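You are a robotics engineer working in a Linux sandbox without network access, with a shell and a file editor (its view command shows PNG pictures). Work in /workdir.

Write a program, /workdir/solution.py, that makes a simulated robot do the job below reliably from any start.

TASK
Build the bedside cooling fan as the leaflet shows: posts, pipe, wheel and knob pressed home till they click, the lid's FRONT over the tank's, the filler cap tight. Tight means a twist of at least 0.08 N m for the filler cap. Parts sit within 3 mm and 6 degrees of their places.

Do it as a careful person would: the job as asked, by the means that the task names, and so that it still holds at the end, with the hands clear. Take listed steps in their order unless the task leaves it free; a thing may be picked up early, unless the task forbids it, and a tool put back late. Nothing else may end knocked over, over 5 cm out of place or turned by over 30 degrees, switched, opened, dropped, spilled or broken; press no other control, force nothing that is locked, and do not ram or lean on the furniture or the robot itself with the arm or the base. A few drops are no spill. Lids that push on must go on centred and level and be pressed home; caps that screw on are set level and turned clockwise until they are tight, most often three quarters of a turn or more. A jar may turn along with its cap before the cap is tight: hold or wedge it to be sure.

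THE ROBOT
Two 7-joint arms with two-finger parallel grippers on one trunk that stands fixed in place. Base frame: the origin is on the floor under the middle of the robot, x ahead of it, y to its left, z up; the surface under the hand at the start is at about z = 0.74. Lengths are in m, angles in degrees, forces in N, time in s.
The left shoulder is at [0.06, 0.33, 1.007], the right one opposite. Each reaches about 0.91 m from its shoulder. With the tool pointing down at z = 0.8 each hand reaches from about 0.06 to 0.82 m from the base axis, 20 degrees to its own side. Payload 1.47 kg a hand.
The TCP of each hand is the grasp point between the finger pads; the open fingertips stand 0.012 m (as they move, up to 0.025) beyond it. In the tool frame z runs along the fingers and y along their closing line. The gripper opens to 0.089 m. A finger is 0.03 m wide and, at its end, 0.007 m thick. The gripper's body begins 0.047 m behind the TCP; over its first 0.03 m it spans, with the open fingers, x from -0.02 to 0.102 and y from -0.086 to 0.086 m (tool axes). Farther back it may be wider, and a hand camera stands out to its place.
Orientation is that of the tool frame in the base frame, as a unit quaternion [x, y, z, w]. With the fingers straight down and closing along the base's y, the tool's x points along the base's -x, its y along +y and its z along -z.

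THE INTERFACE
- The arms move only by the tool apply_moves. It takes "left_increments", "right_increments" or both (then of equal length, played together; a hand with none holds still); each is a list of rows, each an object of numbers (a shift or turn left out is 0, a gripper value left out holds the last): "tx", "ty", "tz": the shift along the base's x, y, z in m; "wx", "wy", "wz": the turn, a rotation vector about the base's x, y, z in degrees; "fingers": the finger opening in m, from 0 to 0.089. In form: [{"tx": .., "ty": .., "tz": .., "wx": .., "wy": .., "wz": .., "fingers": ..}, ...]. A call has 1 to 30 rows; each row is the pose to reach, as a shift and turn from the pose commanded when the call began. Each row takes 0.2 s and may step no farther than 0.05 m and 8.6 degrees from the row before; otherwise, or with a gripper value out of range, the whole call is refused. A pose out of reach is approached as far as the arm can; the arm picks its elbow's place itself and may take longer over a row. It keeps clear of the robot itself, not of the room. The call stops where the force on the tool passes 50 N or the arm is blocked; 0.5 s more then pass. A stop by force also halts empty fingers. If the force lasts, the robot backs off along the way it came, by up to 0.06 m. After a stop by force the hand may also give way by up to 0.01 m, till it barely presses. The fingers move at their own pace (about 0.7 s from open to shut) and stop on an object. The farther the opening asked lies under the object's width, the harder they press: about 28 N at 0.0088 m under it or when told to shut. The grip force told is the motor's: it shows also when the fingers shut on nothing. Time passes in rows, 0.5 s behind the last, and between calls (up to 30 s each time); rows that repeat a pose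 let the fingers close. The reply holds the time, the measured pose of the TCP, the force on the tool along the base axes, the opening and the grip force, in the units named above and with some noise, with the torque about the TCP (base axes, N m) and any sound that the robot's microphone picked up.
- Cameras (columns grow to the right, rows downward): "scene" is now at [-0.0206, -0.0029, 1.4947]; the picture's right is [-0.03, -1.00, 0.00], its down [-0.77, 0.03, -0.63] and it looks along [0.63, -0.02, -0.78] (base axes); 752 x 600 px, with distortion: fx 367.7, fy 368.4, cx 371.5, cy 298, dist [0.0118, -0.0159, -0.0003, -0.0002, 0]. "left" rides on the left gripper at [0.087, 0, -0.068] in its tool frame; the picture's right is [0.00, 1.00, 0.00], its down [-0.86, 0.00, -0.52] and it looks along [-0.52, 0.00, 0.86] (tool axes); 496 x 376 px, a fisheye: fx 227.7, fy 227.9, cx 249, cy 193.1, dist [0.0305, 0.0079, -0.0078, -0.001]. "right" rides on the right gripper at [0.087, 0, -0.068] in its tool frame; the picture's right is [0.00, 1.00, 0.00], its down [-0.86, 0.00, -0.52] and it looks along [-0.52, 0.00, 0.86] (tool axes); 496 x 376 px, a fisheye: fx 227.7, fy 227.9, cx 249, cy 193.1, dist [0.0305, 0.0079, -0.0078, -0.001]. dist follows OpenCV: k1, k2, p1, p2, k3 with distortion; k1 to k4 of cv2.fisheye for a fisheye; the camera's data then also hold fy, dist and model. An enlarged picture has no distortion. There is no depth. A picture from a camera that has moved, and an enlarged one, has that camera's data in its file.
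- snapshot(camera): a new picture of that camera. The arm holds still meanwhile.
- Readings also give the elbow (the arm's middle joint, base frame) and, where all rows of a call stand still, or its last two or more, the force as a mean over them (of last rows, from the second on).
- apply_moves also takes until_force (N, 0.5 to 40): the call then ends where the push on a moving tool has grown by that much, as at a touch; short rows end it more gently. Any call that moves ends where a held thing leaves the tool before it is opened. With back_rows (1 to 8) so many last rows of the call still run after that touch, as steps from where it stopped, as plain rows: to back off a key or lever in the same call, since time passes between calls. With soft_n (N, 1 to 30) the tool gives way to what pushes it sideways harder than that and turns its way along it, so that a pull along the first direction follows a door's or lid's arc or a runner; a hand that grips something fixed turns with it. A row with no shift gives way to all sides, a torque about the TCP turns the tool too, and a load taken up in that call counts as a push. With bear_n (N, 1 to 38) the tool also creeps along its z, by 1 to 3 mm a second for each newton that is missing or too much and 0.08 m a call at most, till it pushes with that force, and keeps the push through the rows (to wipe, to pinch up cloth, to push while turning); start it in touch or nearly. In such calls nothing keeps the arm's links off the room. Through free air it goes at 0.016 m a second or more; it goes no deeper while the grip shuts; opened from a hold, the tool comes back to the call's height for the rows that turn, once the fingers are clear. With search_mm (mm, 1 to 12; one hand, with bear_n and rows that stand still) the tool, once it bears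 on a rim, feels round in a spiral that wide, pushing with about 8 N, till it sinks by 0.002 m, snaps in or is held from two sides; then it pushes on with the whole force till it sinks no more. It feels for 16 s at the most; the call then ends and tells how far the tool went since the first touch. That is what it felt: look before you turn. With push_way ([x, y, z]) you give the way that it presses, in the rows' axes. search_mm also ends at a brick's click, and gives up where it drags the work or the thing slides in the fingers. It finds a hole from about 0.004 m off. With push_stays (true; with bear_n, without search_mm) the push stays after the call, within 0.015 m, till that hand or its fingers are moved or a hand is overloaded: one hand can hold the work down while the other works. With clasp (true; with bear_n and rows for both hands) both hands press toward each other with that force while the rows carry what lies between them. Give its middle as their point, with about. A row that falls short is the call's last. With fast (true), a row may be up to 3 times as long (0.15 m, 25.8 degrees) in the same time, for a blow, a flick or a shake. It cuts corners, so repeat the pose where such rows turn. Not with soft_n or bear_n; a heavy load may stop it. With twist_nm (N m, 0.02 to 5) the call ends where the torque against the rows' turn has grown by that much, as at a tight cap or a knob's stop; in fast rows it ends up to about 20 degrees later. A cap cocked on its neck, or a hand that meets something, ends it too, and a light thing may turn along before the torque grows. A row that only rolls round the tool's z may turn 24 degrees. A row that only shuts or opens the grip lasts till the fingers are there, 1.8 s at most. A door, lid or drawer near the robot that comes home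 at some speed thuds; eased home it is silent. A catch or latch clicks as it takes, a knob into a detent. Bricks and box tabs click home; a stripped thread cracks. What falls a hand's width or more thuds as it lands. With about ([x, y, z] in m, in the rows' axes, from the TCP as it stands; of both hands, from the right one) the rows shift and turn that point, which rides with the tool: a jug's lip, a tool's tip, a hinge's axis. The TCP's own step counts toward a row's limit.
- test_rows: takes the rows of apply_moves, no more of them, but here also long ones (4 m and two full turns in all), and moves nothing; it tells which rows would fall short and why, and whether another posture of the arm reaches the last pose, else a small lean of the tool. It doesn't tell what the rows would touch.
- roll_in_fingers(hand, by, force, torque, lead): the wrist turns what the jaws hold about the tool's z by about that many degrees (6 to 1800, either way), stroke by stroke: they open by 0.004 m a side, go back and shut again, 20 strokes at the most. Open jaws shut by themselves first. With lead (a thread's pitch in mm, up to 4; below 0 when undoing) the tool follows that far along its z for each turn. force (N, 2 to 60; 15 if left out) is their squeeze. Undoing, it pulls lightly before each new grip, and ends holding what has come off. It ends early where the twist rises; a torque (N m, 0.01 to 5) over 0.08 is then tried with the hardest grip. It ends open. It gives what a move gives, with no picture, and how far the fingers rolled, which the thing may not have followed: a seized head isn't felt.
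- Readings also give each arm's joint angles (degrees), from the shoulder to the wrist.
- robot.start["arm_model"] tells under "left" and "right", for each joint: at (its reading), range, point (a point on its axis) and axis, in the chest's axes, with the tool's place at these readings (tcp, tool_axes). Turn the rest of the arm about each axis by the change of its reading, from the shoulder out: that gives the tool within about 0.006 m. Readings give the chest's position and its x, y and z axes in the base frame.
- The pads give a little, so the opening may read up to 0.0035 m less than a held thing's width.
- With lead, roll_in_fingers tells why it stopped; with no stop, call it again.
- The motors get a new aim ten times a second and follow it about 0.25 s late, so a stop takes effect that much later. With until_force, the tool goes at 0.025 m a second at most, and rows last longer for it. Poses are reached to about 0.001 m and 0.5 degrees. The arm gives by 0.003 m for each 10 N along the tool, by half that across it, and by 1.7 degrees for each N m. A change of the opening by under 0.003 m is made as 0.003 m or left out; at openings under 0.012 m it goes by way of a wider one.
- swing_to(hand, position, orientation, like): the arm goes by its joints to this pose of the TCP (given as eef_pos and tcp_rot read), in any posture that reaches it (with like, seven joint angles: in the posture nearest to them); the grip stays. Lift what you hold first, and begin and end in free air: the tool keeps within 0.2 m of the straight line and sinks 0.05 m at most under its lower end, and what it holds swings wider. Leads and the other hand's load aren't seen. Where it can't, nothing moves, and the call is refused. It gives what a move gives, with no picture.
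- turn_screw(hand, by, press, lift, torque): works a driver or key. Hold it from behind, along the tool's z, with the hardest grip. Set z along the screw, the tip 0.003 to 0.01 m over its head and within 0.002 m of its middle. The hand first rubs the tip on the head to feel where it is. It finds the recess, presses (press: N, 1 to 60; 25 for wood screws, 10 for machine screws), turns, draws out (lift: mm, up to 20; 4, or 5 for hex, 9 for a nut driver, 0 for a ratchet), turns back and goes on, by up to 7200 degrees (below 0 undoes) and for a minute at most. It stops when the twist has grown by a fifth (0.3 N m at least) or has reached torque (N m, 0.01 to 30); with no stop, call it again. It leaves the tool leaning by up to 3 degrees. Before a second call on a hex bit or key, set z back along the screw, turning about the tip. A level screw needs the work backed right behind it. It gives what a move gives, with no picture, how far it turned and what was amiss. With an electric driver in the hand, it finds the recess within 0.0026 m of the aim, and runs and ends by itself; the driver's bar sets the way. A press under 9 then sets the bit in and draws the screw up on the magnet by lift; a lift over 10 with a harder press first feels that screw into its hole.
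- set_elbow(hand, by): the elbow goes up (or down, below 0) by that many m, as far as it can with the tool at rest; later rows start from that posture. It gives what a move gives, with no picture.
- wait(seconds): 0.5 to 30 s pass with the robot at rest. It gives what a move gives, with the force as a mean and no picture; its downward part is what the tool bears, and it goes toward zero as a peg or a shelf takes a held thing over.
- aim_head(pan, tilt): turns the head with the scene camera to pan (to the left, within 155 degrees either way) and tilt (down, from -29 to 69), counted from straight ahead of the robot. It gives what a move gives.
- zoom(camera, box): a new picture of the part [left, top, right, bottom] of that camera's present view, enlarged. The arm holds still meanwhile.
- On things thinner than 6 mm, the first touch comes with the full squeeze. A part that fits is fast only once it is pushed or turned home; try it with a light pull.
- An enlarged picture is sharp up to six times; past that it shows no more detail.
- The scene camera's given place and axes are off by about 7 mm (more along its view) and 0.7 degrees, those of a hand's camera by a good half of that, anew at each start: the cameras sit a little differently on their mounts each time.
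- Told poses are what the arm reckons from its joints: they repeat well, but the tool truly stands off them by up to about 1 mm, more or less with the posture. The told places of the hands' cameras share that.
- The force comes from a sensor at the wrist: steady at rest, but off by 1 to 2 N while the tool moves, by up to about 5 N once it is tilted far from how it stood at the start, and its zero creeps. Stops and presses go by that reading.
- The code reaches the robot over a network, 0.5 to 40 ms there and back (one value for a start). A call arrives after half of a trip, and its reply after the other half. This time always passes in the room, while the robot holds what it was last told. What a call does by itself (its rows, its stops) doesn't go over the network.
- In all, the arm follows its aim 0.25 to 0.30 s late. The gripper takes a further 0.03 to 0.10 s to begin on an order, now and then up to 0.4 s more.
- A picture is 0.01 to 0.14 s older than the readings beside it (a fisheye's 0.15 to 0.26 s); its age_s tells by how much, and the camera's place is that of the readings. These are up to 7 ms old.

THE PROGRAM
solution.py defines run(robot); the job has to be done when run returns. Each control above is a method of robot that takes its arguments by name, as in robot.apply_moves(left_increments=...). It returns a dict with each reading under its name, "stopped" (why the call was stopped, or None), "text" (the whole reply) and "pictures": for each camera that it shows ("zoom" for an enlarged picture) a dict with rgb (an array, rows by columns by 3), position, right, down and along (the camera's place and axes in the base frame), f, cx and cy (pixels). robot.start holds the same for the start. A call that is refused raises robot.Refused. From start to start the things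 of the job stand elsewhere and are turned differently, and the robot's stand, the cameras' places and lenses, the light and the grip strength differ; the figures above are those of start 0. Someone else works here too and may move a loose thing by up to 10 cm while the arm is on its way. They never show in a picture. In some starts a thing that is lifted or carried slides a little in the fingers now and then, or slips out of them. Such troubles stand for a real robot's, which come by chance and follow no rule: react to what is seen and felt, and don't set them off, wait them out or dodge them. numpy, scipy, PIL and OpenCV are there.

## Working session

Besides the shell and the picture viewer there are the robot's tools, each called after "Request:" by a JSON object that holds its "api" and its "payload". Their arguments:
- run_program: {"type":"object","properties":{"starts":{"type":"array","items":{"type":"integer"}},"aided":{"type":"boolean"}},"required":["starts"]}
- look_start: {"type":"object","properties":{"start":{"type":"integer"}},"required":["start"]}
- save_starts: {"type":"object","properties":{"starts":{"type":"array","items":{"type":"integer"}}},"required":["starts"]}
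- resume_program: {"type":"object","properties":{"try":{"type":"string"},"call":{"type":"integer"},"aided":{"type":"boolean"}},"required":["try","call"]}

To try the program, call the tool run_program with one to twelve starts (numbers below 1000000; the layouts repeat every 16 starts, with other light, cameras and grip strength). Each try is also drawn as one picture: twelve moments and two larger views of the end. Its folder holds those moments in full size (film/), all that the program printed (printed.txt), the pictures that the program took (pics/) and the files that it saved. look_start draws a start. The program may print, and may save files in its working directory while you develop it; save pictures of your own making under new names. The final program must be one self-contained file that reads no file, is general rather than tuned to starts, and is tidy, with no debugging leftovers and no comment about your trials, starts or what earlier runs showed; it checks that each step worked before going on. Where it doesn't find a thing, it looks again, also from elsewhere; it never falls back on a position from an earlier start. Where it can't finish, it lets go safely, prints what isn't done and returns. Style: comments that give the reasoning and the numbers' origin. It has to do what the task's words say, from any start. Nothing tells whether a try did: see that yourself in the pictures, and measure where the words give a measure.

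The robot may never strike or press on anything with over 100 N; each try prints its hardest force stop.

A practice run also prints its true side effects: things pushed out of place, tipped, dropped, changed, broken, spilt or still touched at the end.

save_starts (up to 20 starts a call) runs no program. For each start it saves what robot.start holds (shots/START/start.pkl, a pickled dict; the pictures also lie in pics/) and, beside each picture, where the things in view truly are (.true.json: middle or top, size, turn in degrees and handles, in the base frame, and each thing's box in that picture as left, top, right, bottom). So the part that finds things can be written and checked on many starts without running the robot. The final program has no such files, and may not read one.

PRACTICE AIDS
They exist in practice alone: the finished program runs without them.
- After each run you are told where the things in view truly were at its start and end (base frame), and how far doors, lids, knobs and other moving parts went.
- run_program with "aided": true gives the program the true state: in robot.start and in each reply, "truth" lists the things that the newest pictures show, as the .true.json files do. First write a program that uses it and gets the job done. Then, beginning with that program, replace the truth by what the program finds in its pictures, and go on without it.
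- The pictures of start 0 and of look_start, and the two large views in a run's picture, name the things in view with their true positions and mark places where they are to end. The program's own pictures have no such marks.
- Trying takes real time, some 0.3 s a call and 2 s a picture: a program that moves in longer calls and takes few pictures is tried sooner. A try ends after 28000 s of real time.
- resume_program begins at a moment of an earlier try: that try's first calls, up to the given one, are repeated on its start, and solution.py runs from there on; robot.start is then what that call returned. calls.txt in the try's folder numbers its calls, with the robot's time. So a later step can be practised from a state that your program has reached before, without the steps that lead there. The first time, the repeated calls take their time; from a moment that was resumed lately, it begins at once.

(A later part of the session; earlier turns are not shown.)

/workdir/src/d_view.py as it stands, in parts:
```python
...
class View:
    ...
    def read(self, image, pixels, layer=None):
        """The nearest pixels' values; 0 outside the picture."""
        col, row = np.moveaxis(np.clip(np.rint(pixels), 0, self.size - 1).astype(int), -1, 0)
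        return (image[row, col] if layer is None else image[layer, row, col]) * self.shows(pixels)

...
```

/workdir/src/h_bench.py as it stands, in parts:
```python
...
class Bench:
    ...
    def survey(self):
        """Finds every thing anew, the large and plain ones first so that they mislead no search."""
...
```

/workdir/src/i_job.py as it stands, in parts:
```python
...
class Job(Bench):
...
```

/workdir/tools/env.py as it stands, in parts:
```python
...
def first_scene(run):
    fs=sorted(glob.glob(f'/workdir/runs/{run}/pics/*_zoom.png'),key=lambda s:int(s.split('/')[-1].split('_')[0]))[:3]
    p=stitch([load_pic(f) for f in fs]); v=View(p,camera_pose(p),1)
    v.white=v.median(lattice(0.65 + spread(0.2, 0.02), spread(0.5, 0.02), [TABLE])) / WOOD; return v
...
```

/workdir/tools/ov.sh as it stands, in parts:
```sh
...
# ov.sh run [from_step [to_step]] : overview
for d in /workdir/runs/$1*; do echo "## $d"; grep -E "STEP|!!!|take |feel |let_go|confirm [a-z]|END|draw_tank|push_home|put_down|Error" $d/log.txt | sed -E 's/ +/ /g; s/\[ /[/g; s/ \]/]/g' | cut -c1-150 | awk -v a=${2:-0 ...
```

Request:
{"api": "run_program", "payload": {"starts": [48,49,50,51,52,55,57,60,62,71,78,69], "aided": false}}

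```text
start 48: the program ran to its end; ended at 2174 s after 1199 calls; force stops 0; side effects: none; picture: runs/018_start48/film.png
truly, at the start (base frame, m): fan tank middle [0.646, 0.006, 0.771], turned -95.0 degrees; pump basket middle [0.472, -0.017, 0.758], turned -48.0 degrees; water pump middle [0.68, -0.485, 0.771], turned -41.0 degrees; level float middle [0.568, -0.545, 0.751], turned -110.0 degrees; fan motor middle [0.801, -0.109, 0.767], turned 15.0 degrees; straw pad middle [0.695, 0.447, 0.815], turned 8.0 degrees; straw pad middle [0.701, 0.401, 0.815], turned 8.0 degrees; straw pad middle [0.707, 0.356, 0.815], turned 8.0 degrees; louvred side panel middle [0.622, 0.276, 0.805], turned 8.0 degrees; louvred side panel middle [0.627, 0.234, 0.805], turned 8.0 degrees; louvred side panel middle [0.632, 0.2, 0.805], turned 8.0 degrees; front grille middle [0.636, 0.163, 0.805], turned 8.0 degrees; fan lid middle [0.723, -0.336, 0.762], turned -79.0 degrees; sprinkler pipe middle [0.473, 0.08, 0.75], turned 66.0 degrees; blower wheel middle [0.643, -0.172, 0.771], turned 57.0 degrees; corner post middle [0.49, 0.431, 0.817], turned -88.0 degrees
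truly, at the end (base frame, m): fan tank middle [0.535, 0.041, 0.771], turned -97.0 degrees; pump basket middle [0.562, 0.062, 0.766], turned -28.0 degrees; fan motor middle [0.509, 0.044, 0.796], turned -10.0 degrees; straw pad middle [0.542, 0.098, 0.817], turned -7.0 degrees; straw pad middle [0.528, -0.016, 0.817], turned -8.0 degrees; straw pad middle [0.593, 0.033, 0.817], turned -97.0 degrees; louvred side panel middle [0.607, 0.032, 0.839], turned -97.0 degrees; louvred side panel middle [0.526, -0.031, 0.839], turned -7.0 degrees; louvred side panel middle [0.545, 0.112, 0.839], turned -7.0 degrees; front grille middle [0.463, 0.049, 0.839], turned -97.0 degrees; fan lid middle [0.534, 0.041, 0.914], turned -97.0 degrees; sprinkler pipe middle [0.562, 0.063, 0.848], turned -153.0 degrees; blower wheel middle [0.509, 0.044, 0.842], turned 67.0 degrees; corner post middle [0.473, 0.122, 0.831], turned -97.0 degrees; corner post middle [0.455, -0.021, 0.831], turned -97.0 degrees; corner post middle [0.615, 0.104, 0.831], turned -97.0 degrees
motor: it has slipped out of the fingers
knob: the fingers missed it
knob: it has slipped out of the fingers
knob: it has slipped out of the fingers
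knob: it does not find its way in
knob: it does not find its way in
knob: it does not find its way in
Not done: knob, cap

start 49: the program ran to its end; ended at 1896 s after 904 calls; force stops 0; side effects: none; picture: runs/018_start49/film.png
truly, at the start (base frame, m): fan tank middle [0.648, 0.082, 0.771], turned -100.0 degrees; pump basket middle [0.416, 0.129, 0.758], turned -170.0 degrees; water pump middle [0.508, 0.063, 0.771], turned -163.0 degrees; level float middle [0.459, -0.007, 0.751], turned -164.0 degrees; fan motor middle [0.494, -0.273, 0.767], turned 73.0 degrees; straw pad middle [0.624, 0.537, 0.815], turned -27.0 degrees; straw pad middle [0.604, 0.496, 0.815], turned -27.0 degrees; straw pad middle [0.583, 0.455, 0.815], turned -27.0 degrees; louvred side panel middle [0.572, 0.381, 0.805], turned 2.0 degrees; louvred side panel middle [0.574, 0.338, 0.805], turned 2.0 degrees; louvred side panel middle [0.575, 0.305, 0.805], turned 2.0 degrees; front grille middle [0.577, 0.267, 0.805], turned 2.0 degrees; fan lid middle [0.649, -0.247, 0.762], turned -78.0 degrees; sprinkler pipe middle [0.503, 0.169, 0.75], turned -64.0 degrees; blower wheel middle [0.663, -0.076, 0.771], turned 17.0 degrees; corner post middle [0.456, 0.481, 0.817], turned -99.0 degrees
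truly, at the end (base frame, m): fan tank middle [0.535, 0.119, 0.771], turned -102.0 degrees; pump basket middle [0.563, 0.137, 0.766], turned 173.0 degrees; water pump middle [0.563, 0.137, 0.783], turned -160.0 degrees; level float middle [0.555, 0.088, 0.783], turned -145.0 degrees; fan motor middle [0.509, 0.125, 0.796], turned 105.0 degrees; straw pad middle [0.591, 0.106, 0.817], turned -102.0 degrees; straw pad middle [0.522, 0.063, 0.817], turned -13.0 degrees; straw pad middle [0.546, 0.176, 0.817], turned -13.0 degrees; louvred side panel middle [0.606, 0.103, 0.839], turned -102.0 degrees; louvred side panel middle [0.519, 0.048, 0.839], turned -12.0 degrees; louvred side panel middle [0.551, 0.189, 0.839], turned -13.0 degrees; front grille middle [0.464, 0.134, 0.839], turned -102.0 degrees; fan lid middle [0.534, 0.119, 0.914], turned -102.0 degrees; sprinkler pipe middle [0.563, 0.137, 0.848], turned -138.0 degrees; blower wheel middle [0.509, 0.125, 0.842], turned 17.0 degrees; corner post middle [0.48, 0.205, 0.831], turned -102.0 degrees
motor: it has slipped out of the fingers
lid: it has slipped out of the fingers
cap: the fingers missed it
The fan is built.

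start 50: the program did not end by itself; ended at 7 s after 5 calls; force stops 0; side effects: none; picture: runs/018_start50/film.png
truly, at the start (base frame, m): fan tank middle [0.703, 0.095, 0.771], turned -83.0 degrees; pump basket middle [0.503, -0.078, 0.758], turned 56.0 degrees; water pump middle [0.558, 0.047, 0.771], turned 14.0 degrees; level float middle [0.527, 0.152, 0.751], turned 14.0 degrees; fan motor middle [0.569, -0.061, 0.767], turned 169.0 degrees; straw pad middle [0.735, 0.501, 0.815], turned -29.0 degrees; straw pad middle [0.712, 0.461, 0.815], turned -29.0 degrees; straw pad middle [0.69, 0.421, 0.815], turned -29.0 degrees; louvred side panel middle [0.682, 0.34, 0.805], turned -2.0 degrees; louvred side panel middle [0.681, 0.297, 0.805], turned -2.0 degrees; louvred side panel middle [0.68, 0.264, 0.805], turned -2.0 degrees; front grille middle [0.679, 0.226, 0.805], turned -2.0 degrees; fan lid middle [0.633, -0.266, 0.762], turned -88.0 degrees; sprinkler pipe middle [0.523, 0.242, 0.791], turned -76.0 degrees; blower wheel middle [0.72, -0.091, 0.771], turned 56.0 degrees; corner post middle [0.473, 0.436, 0.817], turned -76.0 degrees
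truly, at the end (base frame, m): fan tank middle [0.703, 0.095, 0.771], turned -83.0 degrees; pump basket middle [0.503, -0.078, 0.758], turned 56.0 degrees; water pump middle [0.558, 0.047, 0.771], turned 14.0 degrees; level float middle [0.527, 0.152, 0.751], turned 14.0 degrees; fan motor middle [0.569, -0.061, 0.767], turned 169.0 degrees; straw pad middle [0.735, 0.501, 0.815], turned -29.0 degrees; straw pad middle [0.712, 0.461, 0.815], turned -29.0 degrees; straw pad middle [0.69, 0.421, 0.815], turned -29.0 degrees; louvred side panel middle [0.682, 0.34, 0.805], turned -2.0 degrees; louvred side panel middle [0.681, 0.297, 0.805], turned -2.0 degrees; louvred side panel middle [0.68, 0.264, 0.805], turned -2.0 degrees; front grille middle [0.679, 0.226, 0.805], turned -2.0 degrees; fan lid middle [0.633, -0.266, 0.762], turned -88.0 degrees; sprinkler pipe middle [0.523, 0.242, 0.791], turned -76.0 degrees; blower wheel middle [0.72, -0.091, 0.771], turned 56.0 degrees; corner post middle [0.473, 0.436, 0.817], turned -76.0 degrees

start 51: the program ran to its end; ended at 2844 s after 1596 calls; force stops 0; side effects: none; picture: runs/018_start51/film.png
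truly, at the start (base frame, m): fan tank middle [0.566, 0.118, 0.771], turned 179.0 degrees; pump basket middle [0.521, 0.272, 0.758], turned 5.0 degrees; water pump middle [0.441, -0.094, 0.771], turned -125.0 degrees; level float middle [0.51, -0.069, 0.751], turned -123.0 degrees; fan motor middle [0.499, -0.377, 0.767], turned -117.0 degrees; straw pad middle [0.586, 0.543, 0.815], turned -13.0 degrees; straw pad middle [0.576, 0.498, 0.815], turned -13.0 degrees; straw pad middle [0.565, 0.454, 0.815], turned -13.0 degrees; louvred side panel middle [0.708, 0.361, 0.805], turned -8.0 degrees; louvred side panel middle [0.703, 0.319, 0.805], turned -8.0 degrees; louvred side panel middle [0.698, 0.285, 0.805], turned -8.0 degrees; front grille middle [0.693, 0.248, 0.805], turned -8.0 degrees; fan lid middle [0.649, -0.239, 0.762], turned -94.0 degrees; sprinkler pipe middle [0.462, 0.25, 0.753], turned 55.0 degrees; blower wheel middle [0.71, -0.018, 0.771], turned -50.0 degrees; corner post middle [0.45, 0.48, 0.817], turned -90.0 degrees
truly, at the end (base frame, m): fan tank middle [0.532, 0.121, 0.771], turned 178.0 degrees; pump basket middle [0.556, 0.097, 0.766], turned 47.0 degrees; water pump middle [0.556, 0.098, 0.783], turned -112.0 degrees; level float middle [0.505, 0.096, 0.783], turned -108.0 degrees; fan motor middle [0.533, 0.148, 0.796], turned -25.0 degrees; straw pad middle [0.59, 0.119, 0.817], turned -92.0 degrees; straw pad middle [0.475, 0.123, 0.817], turned -92.0 degrees; straw pad middle [0.53, 0.064, 0.817], turned -1.0 degrees; louvred side panel middle [0.531, 0.049, 0.839], turned -2.0 degrees; louvred side panel middle [0.461, 0.124, 0.839], turned -92.0 degrees; louvred side panel middle [0.604, 0.118, 0.839], turned -92.0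 degrees; front grille middle [0.716, 0.253, 0.805], turned -5.0 degrees; fan lid middle [0.649, -0.239, 0.762], turned -94.0 degrees; sprinkler pipe middle [0.556, 0.098, 0.848], turned -150.0 degrees; blower wheel middle [0.533, 0.148, 0.842], turned -2.0 degrees; corner post middle [0.606, 0.191, 0.831], turned 179.0 degrees
basket: the fingers missed it
panel: no grip suits both its place and its seat
panel: no grip suits both its place and its seat
panel: no grip suits both its place and its seat
panel: no grip suits both its place and its seat
panel: no grip suits both its place and its seat
panel: it has slipped out of the fingers
grille: it does not find its way in
grille: it does not find its way in
grille: it does not find its way in
grille: it does not find its way in
grille: it does not find its way in
grille: it does not find its way in
Not done: grille, lid, knob, cap

start 52: the program did not end by itself; ended at 7 s after 5 calls; force stops 0; side effects: none; picture: runs/018_start52/film.png
truly, at the start (base frame, m): fan tank middle [0.685, 0.059, 0.771], turned -110.0 degrees; pump basket middle [0.436, 0.098, 0.758], turned -65.0 degrees; water pump middle [0.51, -0.424, 0.771], turned -81.0 degrees; level float middle [0.486, -0.12, 0.751], turned 86.0 degrees; fan motor middle [0.576, -0.098, 0.767], turned 7.0 degrees; straw pad middle [0.751, 0.474, 0.815], turned 16.0 degrees; straw pad middle [0.764, 0.43, 0.815], turned 16.0 degrees; straw pad middle [0.777, 0.386, 0.815], turned 16.0 degrees; louvred side panel middle [0.703, 0.318, 0.805], turned -3.0 degrees; louvred side panel middle [0.701, 0.276, 0.805], turned -3.0 degrees; louvred side panel middle [0.699, 0.242, 0.805], turned -3.0 degrees; front grille middle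 [0.697, 0.204, 0.805], turned -3.0 degrees; fan lid middle [0.714, -0.24, 0.762], turned -86.0 degrees; sprinkler pipe middle [0.521, 0.087, 0.75], turned -56.0 degrees; blower wheel middle [0.714, -0.098, 0.771], turned -92.0 degrees; corner post middle [0.537, 0.428, 0.817], turned -107.0 degrees
truly, at the end (base frame, m): fan tank middle [0.685, 0.059, 0.771], turned -110.0 degrees; pump basket middle [0.436, 0.098, 0.758], turned -65.0 degrees; water pump middle [0.51, -0.424, 0.771], turned -81.0 degrees; level float middle [0.486, -0.12, 0.751], turned 86.0 degrees; fan motor middle [0.576, -0.098, 0.767], turned 7.0 degrees; straw pad middle [0.751, 0.474, 0.815], turned 16.0 degrees; straw pad middle [0.764, 0.43, 0.815], turned 16.0 degrees; straw pad middle [0.777, 0.386, 0.815], turned 16.0 degrees; louvred side panel middle [0.703, 0.318, 0.805], turned -3.0 degrees; louvred side panel middle [0.701, 0.276, 0.805], turned -3.0 degrees; louvred side panel middle [0.699, 0.242, 0.805], turned -3.0 degrees; front grille middle [0.697, 0.204, 0.805], turned -3.0 degrees; fan lid middle [0.714, -0.24, 0.762], turned -86.0 degrees; sprinkler pipe middle [0.521, 0.087, 0.75], turned -56.0 degrees; blower wheel middle [0.714, -0.098, 0.771], turned -92.0 degrees; corner post middle [0.537, 0.428, 0.817], turned -107.0 degrees

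start 55: the program ran to its end; ended at 1817 s after 829 calls; force stops 0; side effects: none; picture: runs/018_start55/film.png
truly, at the start (base frame, m): fan tank middle [0.64, -0.015, 0.771], turned -81.0 degrees; pump basket middle [0.501, 0.024, 0.758], turned 166.0 degrees; water pump middle [0.467, -0.087, 0.771], turned -151.0 degrees; level float middle [0.536, -0.524, 0.751], turned 33.0 degrees; fan motor middle [0.581, -0.156, 0.767], turned -66.0 degrees; straw pad middle [0.598, 0.467, 0.815], turned -14.0 degrees; straw pad middle [0.587, 0.422, 0.815], turned -14.0 degrees; straw pad middle [0.576, 0.378, 0.815], turned -14.0 degrees; louvred side panel middle [0.661, 0.282, 0.805], turned -3.0 degrees; louvred side panel middle [0.658, 0.239, 0.805], turned -3.0 degrees; louvred side panel middle [0.657, 0.206, 0.805], turned -3.0 degrees; front grille middle [0.655, 0.168, 0.805], turned -3.0 degrees; fan lid middle [0.72, -0.341, 0.762], turned -93.0 degrees; sprinkler pipe middle [0.449, 0.172, 0.752], turned -43.0 degrees; blower wheel middle [0.67, -0.173, 0.771], turned -148.0 degrees; corner post middle [0.436, 0.384, 0.817], turned -91.0 degrees
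truly, at the end (base frame, m): fan tank middle [0.491, 0.026, 0.771], turned -81.0 degrees; pump basket middle [0.511, 0.054, 0.766], turned 145.0 degrees; water pump middle [0.51, 0.055, 0.783], turned -129.0 degrees; level float middle [0.521, 0.004, 0.783], turned 70.0 degrees; fan motor middle [0.464, 0.021, 0.796], turned -56.0 degrees; straw pad middle [0.548, 0.036, 0.817], turned -81.0 degrees; straw pad middle [0.499, -0.03, 0.817], turned 9.0 degrees; straw pad middle [0.482, 0.082, 0.817], turned 9.0 degrees; louvred side panel middle [0.562, 0.036, 0.839], turned -81.0 degrees; louvred side panel middle [0.503, -0.045, 0.839], turned 9.0 degrees; louvred side panel middle [0.48, 0.097, 0.839], turned 9.0 degrees; front grille middle [0.42, 0.015, 0.839], turned -81.0 degrees; fan lid middle [0.491, 0.025, 0.914], turned -81.0 degrees; sprinkler pipe middle [0.51, 0.055, 0.848], turned 71.0 degrees; blower wheel middle [0.464, 0.021, 0.842], turned -125.0 degrees; corner post middle [0.409, 0.086, 0.831], turned -81.0 degrees
pipe: no grip suits both its place and its seat
The fan is built.

start 57: the program ran to its end; ended at 1965 s after 931 calls; force stops 0; side effects: none; picture: runs/018_start57/film.png
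truly, at the start (base frame, m): fan tank middle [0.654, 0.009, 0.771], turned -82.0 degrees; pump basket middle [0.417, -0.113, 0.758], turned 128.0 degrees; water pump middle [0.478, -0.092, 0.771], turned 170.0 degrees; level float middle [0.425, -0.224, 0.751], turned 151.0 degrees; fan motor middle [0.423, -0.008, 0.767], turned 0.0 degrees; straw pad middle [0.723, 0.453, 0.815], turned -31.0 degrees; straw pad middle [0.699, 0.413, 0.815], turned -31.0 degrees; straw pad middle [0.675, 0.374, 0.815], turned -31.0 degrees; louvred side panel middle [0.671, 0.256, 0.805], turned -5.0 degrees; louvred side panel middle [0.668, 0.214, 0.805], turned -5.0 degrees; louvred side panel middle [0.665, 0.18, 0.805], turned -5.0 degrees; front grille middle [0.661, 0.142, 0.805], turned -5.0 degrees; fan lid middle [0.61, -0.355, 0.762], turned -88.0 degrees; sprinkler pipe middle [0.435, 0.069, 0.75], turned 146.0 degrees; blower wheel middle [0.57, -0.143, 0.771], turned 160.0 degrees; corner post middle [0.523, 0.391, 0.817], turned -94.0 degrees
truly, at the end (base frame, m): fan tank middle [0.483, 0.031, 0.771], turned -83.0 degrees; pump basket middle [0.504, 0.057, 0.766], turned 165.0 degrees; water pump middle [0.505, 0.057, 0.783], turned -167.0 degrees; level float middle [0.513, 0.008, 0.783], turned 96.0 degrees; fan motor middle [0.457, 0.028, 0.796], turned 96.0 degrees; straw pad middle [0.54, 0.037, 0.817], turned -83.0 degrees; straw pad middle [0.491, -0.026, 0.817], turned 7.0 degrees; straw pad middle [0.476, 0.088, 0.817], turned 7.0 degrees; louvred side panel middle [0.554, 0.039, 0.839], turned -83.0 degrees; louvred side panel middle [0.491, -0.04, 0.839], turned 7.0 degrees; louvred side panel middle [0.668, 0.176, 0.805], turned 2.0 degrees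; front grille middle [0.669, 0.138, 0.805], turned 2.0 degrees; fan lid middle [0.61, -0.355, 0.762], turned -88.0 degrees; sprinkler pipe middle [0.505, 0.057, 0.848], turned -89.0 degrees; blower wheel middle [0.457, 0.028, 0.842], turned 163.0 degrees; corner post middle [0.403, 0.094, 0.831], turned -83.0 degrees
panel: it has slipped out of the fingers
panel: it does not find its way in
panel: it has slipped out of the fingers
panel: no grip suits both its place and its seat
panel: no grip suits both its place and its seat
panel: it is not where it should be
panel: it is not where it should be
panel: it is not where it should be
panel: it is not where it should be
panel: it is not where it should be
Not done: panel, grille, lid, knob, cap

start 60: the program ran to its end; ended at 1665 s after 786 calls; force stops 0; side effects: none; picture: runs/018_start60/film.png
truly, at the start (base frame, m): fan tank middle [0.594, 0.104, 0.771], turned -104.0 degrees; pump basket middle [0.445, -0.081, 0.758], turned -180.0 degrees; water pump middle [0.511, -0.162, 0.771], turned 30.0 degrees; level float middle [0.526, -0.458, 0.751], turned 109.0 degrees; fan motor middle [0.41, 0.227, 0.767], turned 40.0 degrees; straw pad middle [0.631, 0.53, 0.815], turned 6.0 degrees; straw pad middle [0.636, 0.485, 0.815], turned 6.0 degrees; straw pad middle [0.64, 0.439, 0.815], turned 6.0 degrees; louvred side panel middle [0.672, 0.359, 0.805], turned 8.0 degrees; louvred side panel middle [0.678, 0.317, 0.805], turned 8.0 degrees; louvred side panel middle [0.682, 0.283, 0.805], turned 8.0 degrees; front grille middle [0.687, 0.246, 0.805], turned 8.0 degrees; fan lid middle [0.638, -0.252, 0.762], turned -92.0 degrees; sprinkler pipe middle [0.516, 0.264, 0.791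], turned -90.0 degrees; blower wheel middle [0.647, -0.081, 0.771], turned -90.0 degrees; corner post middle [0.516, 0.464, 0.817], turned -90.0 degrees
truly, at the end (base frame, m): fan tank middle [0.53, 0.126, 0.771], turned -104.0 degrees; pump basket middle [0.559, 0.144, 0.766], turned -149.0 degrees; water pump middle [0.558, 0.143, 0.783], turned 61.0 degrees; level float middle [0.549, 0.095, 0.783], turned 155.0 degrees; fan motor middle [0.504, 0.132, 0.796], turned 86.0 degrees; straw pad middle [0.543, 0.182, 0.817], turned -13.0 degrees; straw pad middle [0.515, 0.071, 0.817], turned -13.0 degrees; straw pad middle [0.586, 0.113, 0.817], turned -103.0 degrees; louvred side panel middle [0.599, 0.109, 0.839], turned -103.0 degrees; louvred side panel middle [0.513, 0.057, 0.839], turned -14.0 degrees; louvred side panel middle [0.547, 0.196, 0.839], turned -14.0 degrees; front grille middle [0.459, 0.143, 0.839], turned -104.0 degrees; fan lid middle [0.529, 0.126, 0.914], turned -104.0 degrees; sprinkler pipe middle [0.558, 0.143, 0.848], turned -118.0 degrees; blower wheel middle [0.504, 0.132, 0.842], turned -75.0 degrees; corner post middle [0.477, 0.213, 0.831], turned -104.0 degrees
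The fan is built.

start 62: the program ran to its end; ended at 1922 s after 850 calls; force stops 0; side effects: none; picture: runs/018_start62/film.png
truly, at the start (base frame, m): fan tank middle [0.706, -0.003, 0.771], turned -89.0 degrees; pump basket middle [0.562, -0.065, 0.758], turned 148.0 degrees; water pump middle [0.588, -0.389, 0.771], turned 9.0 degrees; level float middle [0.575, 0.084, 0.751], turned 90.0 degrees; fan motor middle [0.847, -0.01, 0.767], turned -84.0 degrees; straw pad middle [0.725, 0.429, 0.815], turned -17.0 degrees; straw pad middle [0.711, 0.385, 0.815], turned -17.0 degrees; straw pad middle [0.698, 0.341, 0.815], turned -17.0 degrees; louvred side panel middle [0.694, 0.256, 0.805], turned 6.0 degrees; louvred side panel middle [0.699, 0.214, 0.805], turned 6.0 degrees; louvred side panel middle [0.703, 0.18, 0.805], turned 6.0 degrees; front grille middle [0.707, 0.143, 0.805], turned 6.0 degrees; fan lid middle [0.73, -0.355, 0.762], turned 105.0 degrees; sprinkler pipe middle [0.538, 0.146, 0.75], turned 177.0 degrees; blower wheel middle [0.773, -0.146, 0.771], turned -62.0 degrees; corner post middle [0.546, 0.418, 0.817], turned -90.0 degrees
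truly, at the end (base frame, m): fan tank middle [0.579, -0.002, 0.771], turned -89.0 degrees; pump basket middle [0.602, 0.023, 0.766], turned -165.0 degrees; water pump middle [0.602, 0.022, 0.783], turned 86.0 degrees; level float middle [0.606, -0.027, 0.783], turned 104.0 degrees; fan motor middle [0.552, -0.003, 0.796], turned -53.0 degrees; straw pad middle [0.637, -0.001, 0.817], turned -88.0 degrees; straw pad middle [0.581, -0.06, 0.817], turned 1.0 degrees; straw pad middle [0.578, 0.055, 0.817], turned 2.0 degrees; louvred side panel middle [0.651, 0.0, 0.839], turned -88.0 degrees; louvred side panel middle [0.58, -0.074, 0.839], turned 1.0 degrees; louvred side panel middle [0.577, 0.07, 0.839], turned 1.0 degrees; front grille middle [0.712, 0.139, 0.805], turned 6.0 degrees; fan lid middle [0.73, -0.355, 0.762], turned 105.0 degrees; sprinkler pipe middle [0.602, 0.023, 0.848], turned 135.0 degrees; blower wheel middle [0.552, -0.003, 0.842], turned -45.0 degrees; corner post middle [0.505, 0.068, 0.831], turned -88.0 degrees
panel: it has slipped out of the fingers
panel: the panel is nowhere to be seen
panel: the panel is nowhere to be seen
panel: the panel is nowhere to be seen
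panel: it is not where it should be
panel: the panel is nowhere to be seen
Not done: panel, grille, lid, knob, cap

start 71: the program ran to its end; ended at 662 s after 203 calls; force stops 0; side effects: none; picture: runs/018_start71/film.png
truly, at the start (base frame, m): fan tank middle [0.64, -0.015, 0.771], turned -81.0 degrees; pump basket middle [0.501, 0.024, 0.758], turned 166.0 degrees; water pump middle [0.467, -0.087, 0.771], turned -151.0 degrees; level float middle [0.536, -0.524, 0.751], turned 33.0 degrees; fan motor middle [0.581, -0.156, 0.767], turned -66.0 degrees; straw pad middle [0.598, 0.467, 0.815], turned -14.0 degrees; straw pad middle [0.587, 0.422, 0.815], turned -14.0 degrees; straw pad middle [0.576, 0.378, 0.815], turned -14.0 degrees; louvred side panel middle [0.661, 0.282, 0.805], turned -3.0 degrees; louvred side panel middle [0.658, 0.239, 0.805], turned -3.0 degrees; louvred side panel middle [0.657, 0.206, 0.805], turned -3.0 degrees; front grille middle [0.655, 0.168, 0.805], turned -3.0 degrees; fan lid middle [0.72, -0.341, 0.762], turned -93.0 degrees; sprinkler pipe middle [0.449, 0.172, 0.752], turned -43.0 degrees; blower wheel middle [0.67, -0.173, 0.771], turned -148.0 degrees; corner post middle [0.436, 0.384, 0.817], turned -91.0 degrees
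truly, at the end (base frame, m): fan tank middle [0.503, 0.028, 0.771], turned -89.0 degrees; pump basket middle [0.527, 0.052, 0.766], turned 133.0 degrees; water pump middle [0.527, 0.052, 0.783], turned -163.0 degrees; level float middle [0.667, -0.266, 0.763], turned 90.0 degrees; fan motor middle [0.581, -0.156, 0.767], turned -66.0 degrees; straw pad middle [0.598, 0.467, 0.815], turned -14.0 degrees; straw pad middle [0.587, 0.422, 0.815], turned -14.0 degrees; straw pad middle [0.576, 0.378, 0.815], turned -14.0 degrees; louvred side panel middle [0.661, 0.282, 0.805], turned -3.0 degrees; louvred side panel middle [0.658, 0.239, 0.805], turned -3.0 degrees; louvred side panel middle [0.657, 0.206, 0.805], turned -3.0 degrees; front grille middle [0.655, 0.168, 0.805], turned -3.0 degrees; fan lid middle [0.72, -0.341, 0.762], turned -93.0 degrees; sprinkler pipe middle [0.449, 0.172, 0.752], turned -43.0 degrees; blower wheel middle [0.67, -0.173, 0.771], turned -148.0 degrees; corner post middle [0.436, 0.384, 0.817], turned -91.0 degrees
float: it has slipped out of the fingers
float: no grip suits both its place and its seat
float: no grip suits both its place and its seat
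float: no grip suits both its place and its seat
float: no grip suits both its place and its seat
float: no grip suits both its place and its seat
Not done: float, motor, pipe, wheel, pad, pad, pad, post, post, post, post, panel, panel, panel, grille, lid, knob, cap

start 78: the program ran to its end; ended at 1784 s after 812 calls; force stops 0; side effects: none; picture: runs/018_start78/film.png
truly, at the start (base frame, m): fan tank middle [0.706, -0.003, 0.771], turned -89.0 degrees; pump basket middle [0.562, -0.065, 0.758], turned 148.0 degrees; water pump middle [0.588, -0.389, 0.771], turned 9.0 degrees; level float middle [0.575, 0.084, 0.751], turned 90.0 degrees; fan motor middle [0.847, -0.01, 0.767], turned -84.0 degrees; straw pad middle [0.725, 0.429, 0.815], turned -17.0 degrees; straw pad middle [0.711, 0.385, 0.815], turned -17.0 degrees; straw pad middle [0.698, 0.341, 0.815], turned -17.0 degrees; louvred side panel middle [0.694, 0.256, 0.805], turned 6.0 degrees; louvred side panel middle [0.699, 0.214, 0.805], turned 6.0 degrees; louvred side panel middle [0.703, 0.18, 0.805], turned 6.0 degrees; front grille middle [0.707, 0.143, 0.805], turned 6.0 degrees; fan lid middle [0.73, -0.355, 0.762], turned 105.0 degrees; sprinkler pipe middle [0.538, 0.146, 0.75], turned 177.0 degrees; blower wheel middle [0.773, -0.146, 0.771], turned -62.0 degrees; corner post middle [0.546, 0.418, 0.817], turned -90.0 degrees
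truly, at the end (base frame, m): fan tank middle [0.569, -0.001, 0.771], turned -88.0 degrees; pump basket middle [0.593, 0.024, 0.766], turned -163.0 degrees; water pump middle [0.592, 0.024, 0.783], turned 88.0 degrees; level float middle [0.597, -0.026, 0.783], turned 105.0 degrees; fan motor middle [0.543, -0.002, 0.796], turned -54.0 degrees; straw pad middle [0.627, 0.002, 0.817], turned -87.0 degrees; straw pad middle [0.572, -0.058, 0.817], turned 2.0 degrees; straw pad middle [0.567, 0.057, 0.817], turned 3.0 degrees; louvred side panel middle [0.641, 0.001, 0.839], turned -88.0 degrees; louvred side panel middle [0.572, -0.073, 0.839], turned 2.0 degrees; louvred side panel middle [0.567, 0.072, 0.839], turned 2.0 degrees; front grille middle [0.498, -0.003, 0.839], turned -88.0 degrees; fan lid middle [0.569, -0.001, 0.914], turned -88.0 degrees; sprinkler pipe middle [0.592, 0.024, 0.848], turned 134.0 degrees; blower wheel middle [0.543, -0.002, 0.842], turned -45.0 degrees; corner post middle [0.495, 0.069, 0.831], turned -88.0 degrees
lid: the fingers missed it
The fan is built.

start 69: the program ran to its end; ended at 2018 s after 1121 calls; force stops 0; side effects: dc side0 on the floor; picture: runs/018_start69/film.png
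truly, at the start (base frame, m): fan tank middle [0.575, -0.065, 0.771], turned -90.0 degrees; pump basket middle [0.436, 0.003, 0.758], turned 4.0 degrees; water pump middle [0.472, -0.234, 0.771], turned 106.0 degrees; level float middle [0.425, -0.125, 0.751], turned 17.0 degrees; fan motor middle [0.756, -0.135, 0.767], turned 8.0 degrees; straw pad middle [0.556, 0.385, 0.815], turned 10.0 degrees; straw pad middle [0.564, 0.34, 0.815], turned 10.0 degrees; straw pad middle [0.571, 0.294, 0.815], turned 10.0 degrees; louvred side panel middle [0.628, 0.196, 0.805], turned -29.0 degrees; louvred side panel middle [0.607, 0.159, 0.805], turned -29.0 degrees; louvred side panel middle [0.591, 0.129, 0.805], turned -29.0 degrees; front grille middle [0.573, 0.096, 0.805], turned -29.0 degrees; fan lid middle [0.644, -0.381, 0.762], turned -115.0 degrees; sprinkler pipe middle [0.427, 0.076, 0.75], turned -93.0 degrees; blower wheel middle [0.687, -0.211, 0.771], turned -75.0 degrees; corner post middle [0.436, 0.367, 0.817], turned -84.0 degrees
truly, at the end (base frame, m): fan tank middle [0.481, -0.028, 0.771], turned -88.0 degrees; pump basket middle [0.504, -0.002, 0.766], turned -7.0 degrees; water pump middle [0.504, -0.002, 0.783], turned 125.0 degrees; level float middle [0.509, -0.053, 0.783], turned 21.0 degrees; fan motor middle [0.455, -0.029, 0.796], turned 41.0 degrees; straw pad middle [0.479, 0.03, 0.817], turned 2.0 degrees; straw pad middle [0.484, -0.084, 0.817], turned 2.0 degrees; straw pad middle [0.539, -0.025, 0.817], turned -88.0 degrees; louvred side panel middle [0.824, 1.026, 0.002], turned -144.0 degrees; louvred side panel middle [0.612, 0.166, 0.805], turned -27.0 degrees; louvred side panel middle [0.593, 0.131, 0.805], turned -28.0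 degrees; front grille middle [0.575, 0.097, 0.805], turned -28.0 degrees; fan lid middle [0.644, -0.381, 0.762], turned -115.0 degrees; sprinkler pipe middle [0.504, -0.002, 0.848], turned -57.0 degrees; blower wheel middle [0.455, -0.029, 0.842], turned -43.0 degrees; corner post middle [0.406, 0.041, 0.831], turned -88.0 degrees
float: the fingers missed it
panel: it has slipped out of the fingers
panel: it does not find its way in
panel: it does not find its way in
panel: it does not find its way in
panel: it does not find its way in
panel: it has slipped out of the fingers
Not done: panel, panel, panel, grille, lid, knob, cap
```

```bash
cd /workdir; for s in 50 52; do ls runs/018_start$s; cat runs/018_start$s/printed.txt | tail -5; tail -5 runs/018_start$s/log.txt | cut -c1-200; cat runs/018_start$s/calls.txt | cut -c1-150; done; free -m; nproc; df -h /workdir | tail -1; cat /sys/fs/cgroup/memory.max /sys/fs/cgroup/memory.events /sys/fs/cgroup/memory.peak 2>/dev/null
```

```text
calls.txt
film
film.png
fits.pkl
log.txt
pics
printed.txt
solution.py
   0.0 c0 === STEP 0 basket real 0
   0.0 c0 survey
   3.4 c1     . swing l 0  [ 331.4  557.7 1100.3] F [-0.1, 0.0, 0.1] T [-0.01, -0.01, 0.0] w 88.80 J [-39 -24   0 118   0  85   0]  
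   6.8 c2     . swing r 0  [ 331.7 -558.2 1099.9] F [0.1, 0.1, -0.2] T [-0.01, 0.03, 0.0] w 88.80 J [-40 -24   0 118   0  86   0]  
1 3.4 s swing_to
2 6.8 s swing_to
3 6.8 s zoom
4 6.8 s zoom
5 6.8 s zoom
calls.txt
film
film.png
fits.pkl
log.txt
pics
printed.txt
solution.py
   7.3 c5   find cap 1 0.86 [ 522.11 -278.52  740.37]
   7.3 c5   find wheel 1 0.75 [731.51 -84.91 740.4 ]
   7.3 c5   find motor 1 0.83 [592.31 -85.68 739.92]
   7.3 c5   find pump 1 0.76 [ 526.36 -416.12  739.98]
   7.3 c5   find pipe 1 0.39 [470.89 120.23 739.97]
1 3.8 s swing_to
2 7.3 s swing_to
3 7.3 s zoom
4 7.3 s zoom
5 7.4 s zoom
               total        used        free      shared  buff/cache   available
Mem:            3984         329        3688          13         181        3654
Swap:              0           0           0
2
/dev/vda        252G  4.2G   77G   6% /
```

```bash
cd /workdir && cat tools/lg.sh; for s in 48 49 51 57 62 71 69; do echo "#### $s"; grep -n -B3 "slipped" runs/018_start$s/log.txt | sed -E 's/ +/ /g; s/\[ /[/g; s/ \]/]/g; s/J \[[^]]*\]//; s/T \[[^]]*\]//' | cut -c1-170; done
```

```text
#!/bin/bash
# lg.sh run from_call to_call [v]: log lines between two call numbers; v = with calls
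f=$(ls -d /workdir/runs/$1*)/log.txt
awk -v a=$2 -v b=$3 '{c=substr($2,2)+0; if(c>=a&&c<=b)print}' $f | grep -v '  truth \[' | { if [ -z "$4" ]; then grep -v ' c[0-9]*     \.'; else sed -E 's/ J \[[^]]*\]//; s/\. apply//'; fi; } | sed -E 's/ +/ /g; s/\[ /[/g; s/ \]/]/g' | cut -c1-190
#### 48
170- 306.8 c142 . apply r 1 [791.3 -112.8 791.6] F [0.4, -0.3, -0.4]  w 53.60  
171- 308.5 c143 . apply r 1 [791.1 -112.5 791.5] F [0.2, -0.3, -0.3]  w 40.00  
172- 310.7 c144 . apply r 5 [791.1 -113. 830.7] F [0.3, -0.3, -0.2]  w 0.00  in row 5 (right hand): the held thing left the tool 
173: 310.7 c144 !!! TROUBLE it has slipped out of the fingers
--
815-1515.8 c727 . apply r 5 [642.9 -362.6 809.9] F [-0.2, -0.7, -0.2]  w 23.60  
816-1515.8 c727 deliver
817-1517.6 c728 . apply r 21 [643. -362.9 921.7] F [-0.2, -0.5, -0.2]  w 0.00  in row 4 (right hand): the held thing left the tool 
818:1517.6 c728 !!! TROUBLE it has slipped out of the fingers
--
837-1549.5 c743 . apply r 5 [643.2 -363.6 810.] F [0.0, -0.6, -0.1]  w 23.60  
838-1549.5 c743 deliver
839-1551.6 c744 . apply r 22 [642.4 -363.4 966.5] F [-0.2, -0.5, -0.3]  w 0.00  in row 6 (right hand): the held thing left the tool {'heard': 'thud'}
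840:1551.6 c744 !!! TROUBLE it has slipped out of the fingers
#### 49
175- 314.9 c147 . apply r 5 [489.3 -269.7 830.] F [0.4, 0.1, -1.5]  w 39.60  
176- 314.9 c147 deliver
177- 316.9 c148 . apply r 18 [533.5 -214.4 886.2] F [0.5, 0.4, 0.3]  w 0.00  in row 6 (right hand): the held thing left the tool {'heard': 'thud'}
178: 316.9 c148 !!! TROUBLE it has slipped out of the fingers
--
866-1573.2 c772 . apply r 1 [650.4 -250.2 791.8] F [-0.6, 0.4, 0.5]  w 28.00  
867-1574.4 c773 . apply r 1 [650.4 -250.1 791.7] F [-0.3, 0.5, 0.5]  w 14.00  
868-1576.0 c774 . apply r 5 [650.7 -249.1 831.3] F [-0.2, 0.1, 0.5]  w 0.00  in row 5 (right hand): the held thing left the tool 
869:1576.0 c774 !!! TROUBLE it has slipped out of the fingers
#### 51
838-1546.7 c697 . apply l 1 [698.2 290.2 874.5] F [0.0, 0.4, -0.4]  w 18.20  
839-1547.9 c698 . apply l 1 [698.1 290. 874.5] F [0.0, -0.3, -0.3]  w 4.30  
840-1549.6 c699 . apply l 5 [698.7 290.1 909.8] F [-0.3, 0.5, -0.3]  w 0.00  in row 5 (left hand): the held thing left the tool 
841:1549.6 c699 !!! TROUBLE it has slipped out of the fingers
#### 57
635-1198.3 c560 . apply l 1 [670.4 258.5 873.6] F [-0.2, 0.1, 0.3]  w 18.40  
636-1199.8 c561 . apply l 1 [670.4 258.5 873.6] F [-0.4, -0.2, 0.3]  w 4.40  
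637-1201.8 c562 . apply l 5 [670.5 258.8 913.4] F [-0.5, 0.1, 0.1]  w 0.00  in row 5 (left hand): the held thing left the tool 
638:1201.8 c562 !!! TROUBLE it has slipped out of the fingers
--
902-1612.5 c802 . apply l 1 [667.6 226.2 873.5] F [-0.5, 0.3, 0.6]  w 18.10  
903-1613.8 c803 . apply l 1 [667.9 226. 873.5] F [-0.5, 0.1, 0.7]  w 4.40  
904-1615.7 c804 . apply l 5 [667.9 226. 914.5] F [-0.1, 0.2, 0.3]  w 0.00  in row 5 (left hand): the held thing left the tool 
905:1615.7 c804 !!! TROUBLE it has slipped out of the fingers
#### 62
737-1421.7 c668 . apply l 17 u [576. 69.3 933.7] F [-4.0, -0.7, -0.6]  w 1.50  in row 14 (left hand): TOUCH 
738-1423.5 c669 . apply l 5 u [576.2 69.5 923.3] F [-1.2, 0.0, -0.3]  w 1.50  in row 5 (left hand): TOUCH 
739-1424.9 c670 . apply l 3 u [576.1 69.6 923.1] F [-0.5, 0.2, -0.2]  w 1.20  in row 3 (left hand): TOUCH 
740:1424.9 c670 !!! TROUBLE it has slipped out of the fingers
#### 71
144- 274.9 c121 . apply r 5 [534.4 -524.2 812.3] F [-0.2, -0.3, 0.1]  w 27.60  
145- 274.9 c121 deliver
146- 278.6 c122 . apply r 20 [674. -209.1 867.9] F [0.0, 0.5, 0.1]  w 0.00  in row 14 (right hand): the held thing left the tool 
147: 278.6 c122 !!! TROUBLE it has slipped out of the fingers
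#### 69
647-1158.2 c557 . apply l 1 [626.9 197.8 873.7] F [-0.9, 0.1, -0.1]  w 17.90  
648-1159.4 c558 . apply l 1 [627.1 197.7 874.1] F [-0.7, -0.1, 0.5]  w 4.50  
649-1161.2 c559 . apply l 5 [627. 197.2 914.] F [-1.1, -0.2, 0.0]  w 0.00  in row 5 (left hand): the held thing left the tool 
650:1161.2 c559 !!! TROUBLE it has slipped out of the fingers
--
1268-2009.0 c1118 . apply l 6 [553.4 -27.3 1087.9] F [-0.8, 0.0, -1.1]  w 3.20  
1269-2009.0 c1118 survey
1270-2013.6 c1119 . apply l 30 [500.5 419.6 1100.4] F [-0.6, 0.2, -0.4]  w 0.00  in row 19 (left hand): the held thing left the tool 
1271:2013.6 c1119 !!! TROUBLE it has slipped out of the fingers
```

```bash
cd /workdir; dmesg 2>/dev/null | grep -iE "kill|oom" | tail -5 | cut -c1-220; cat > /tmp/m.py <<'EOF'
exec(open('/workdir/tools/env.py').read())
import resource
def mem(t): print(t, resource.getrusage(resource.RUSAGE_SELF).ru_maxrss//1024,'MB')
mem('import')
v=first_scene('018_start52'); mem('scene'); print(v.size)
class R: start={}
J=Job(R); J.scene=lambda: v
_f=find
def find(*a):
    r=_f(*a); mem(a[1].name); return r
J.survey()
EOF
python3 /tmp/m.py
```

```text
import 94 MB
scene 104 MB
[1802  641]
leaflet 425 MB
tank 425 MB
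lid 425 MB
post rack 477 MB
pad rack 477 MB
panel rack 477 MB
basket 477 MB
float 477 MB
knob 477 MB
cap 477 MB
wheel 540 MB
motor 540 MB
pump 540 MB
pipe 540 MB
pipe 540 MB
```

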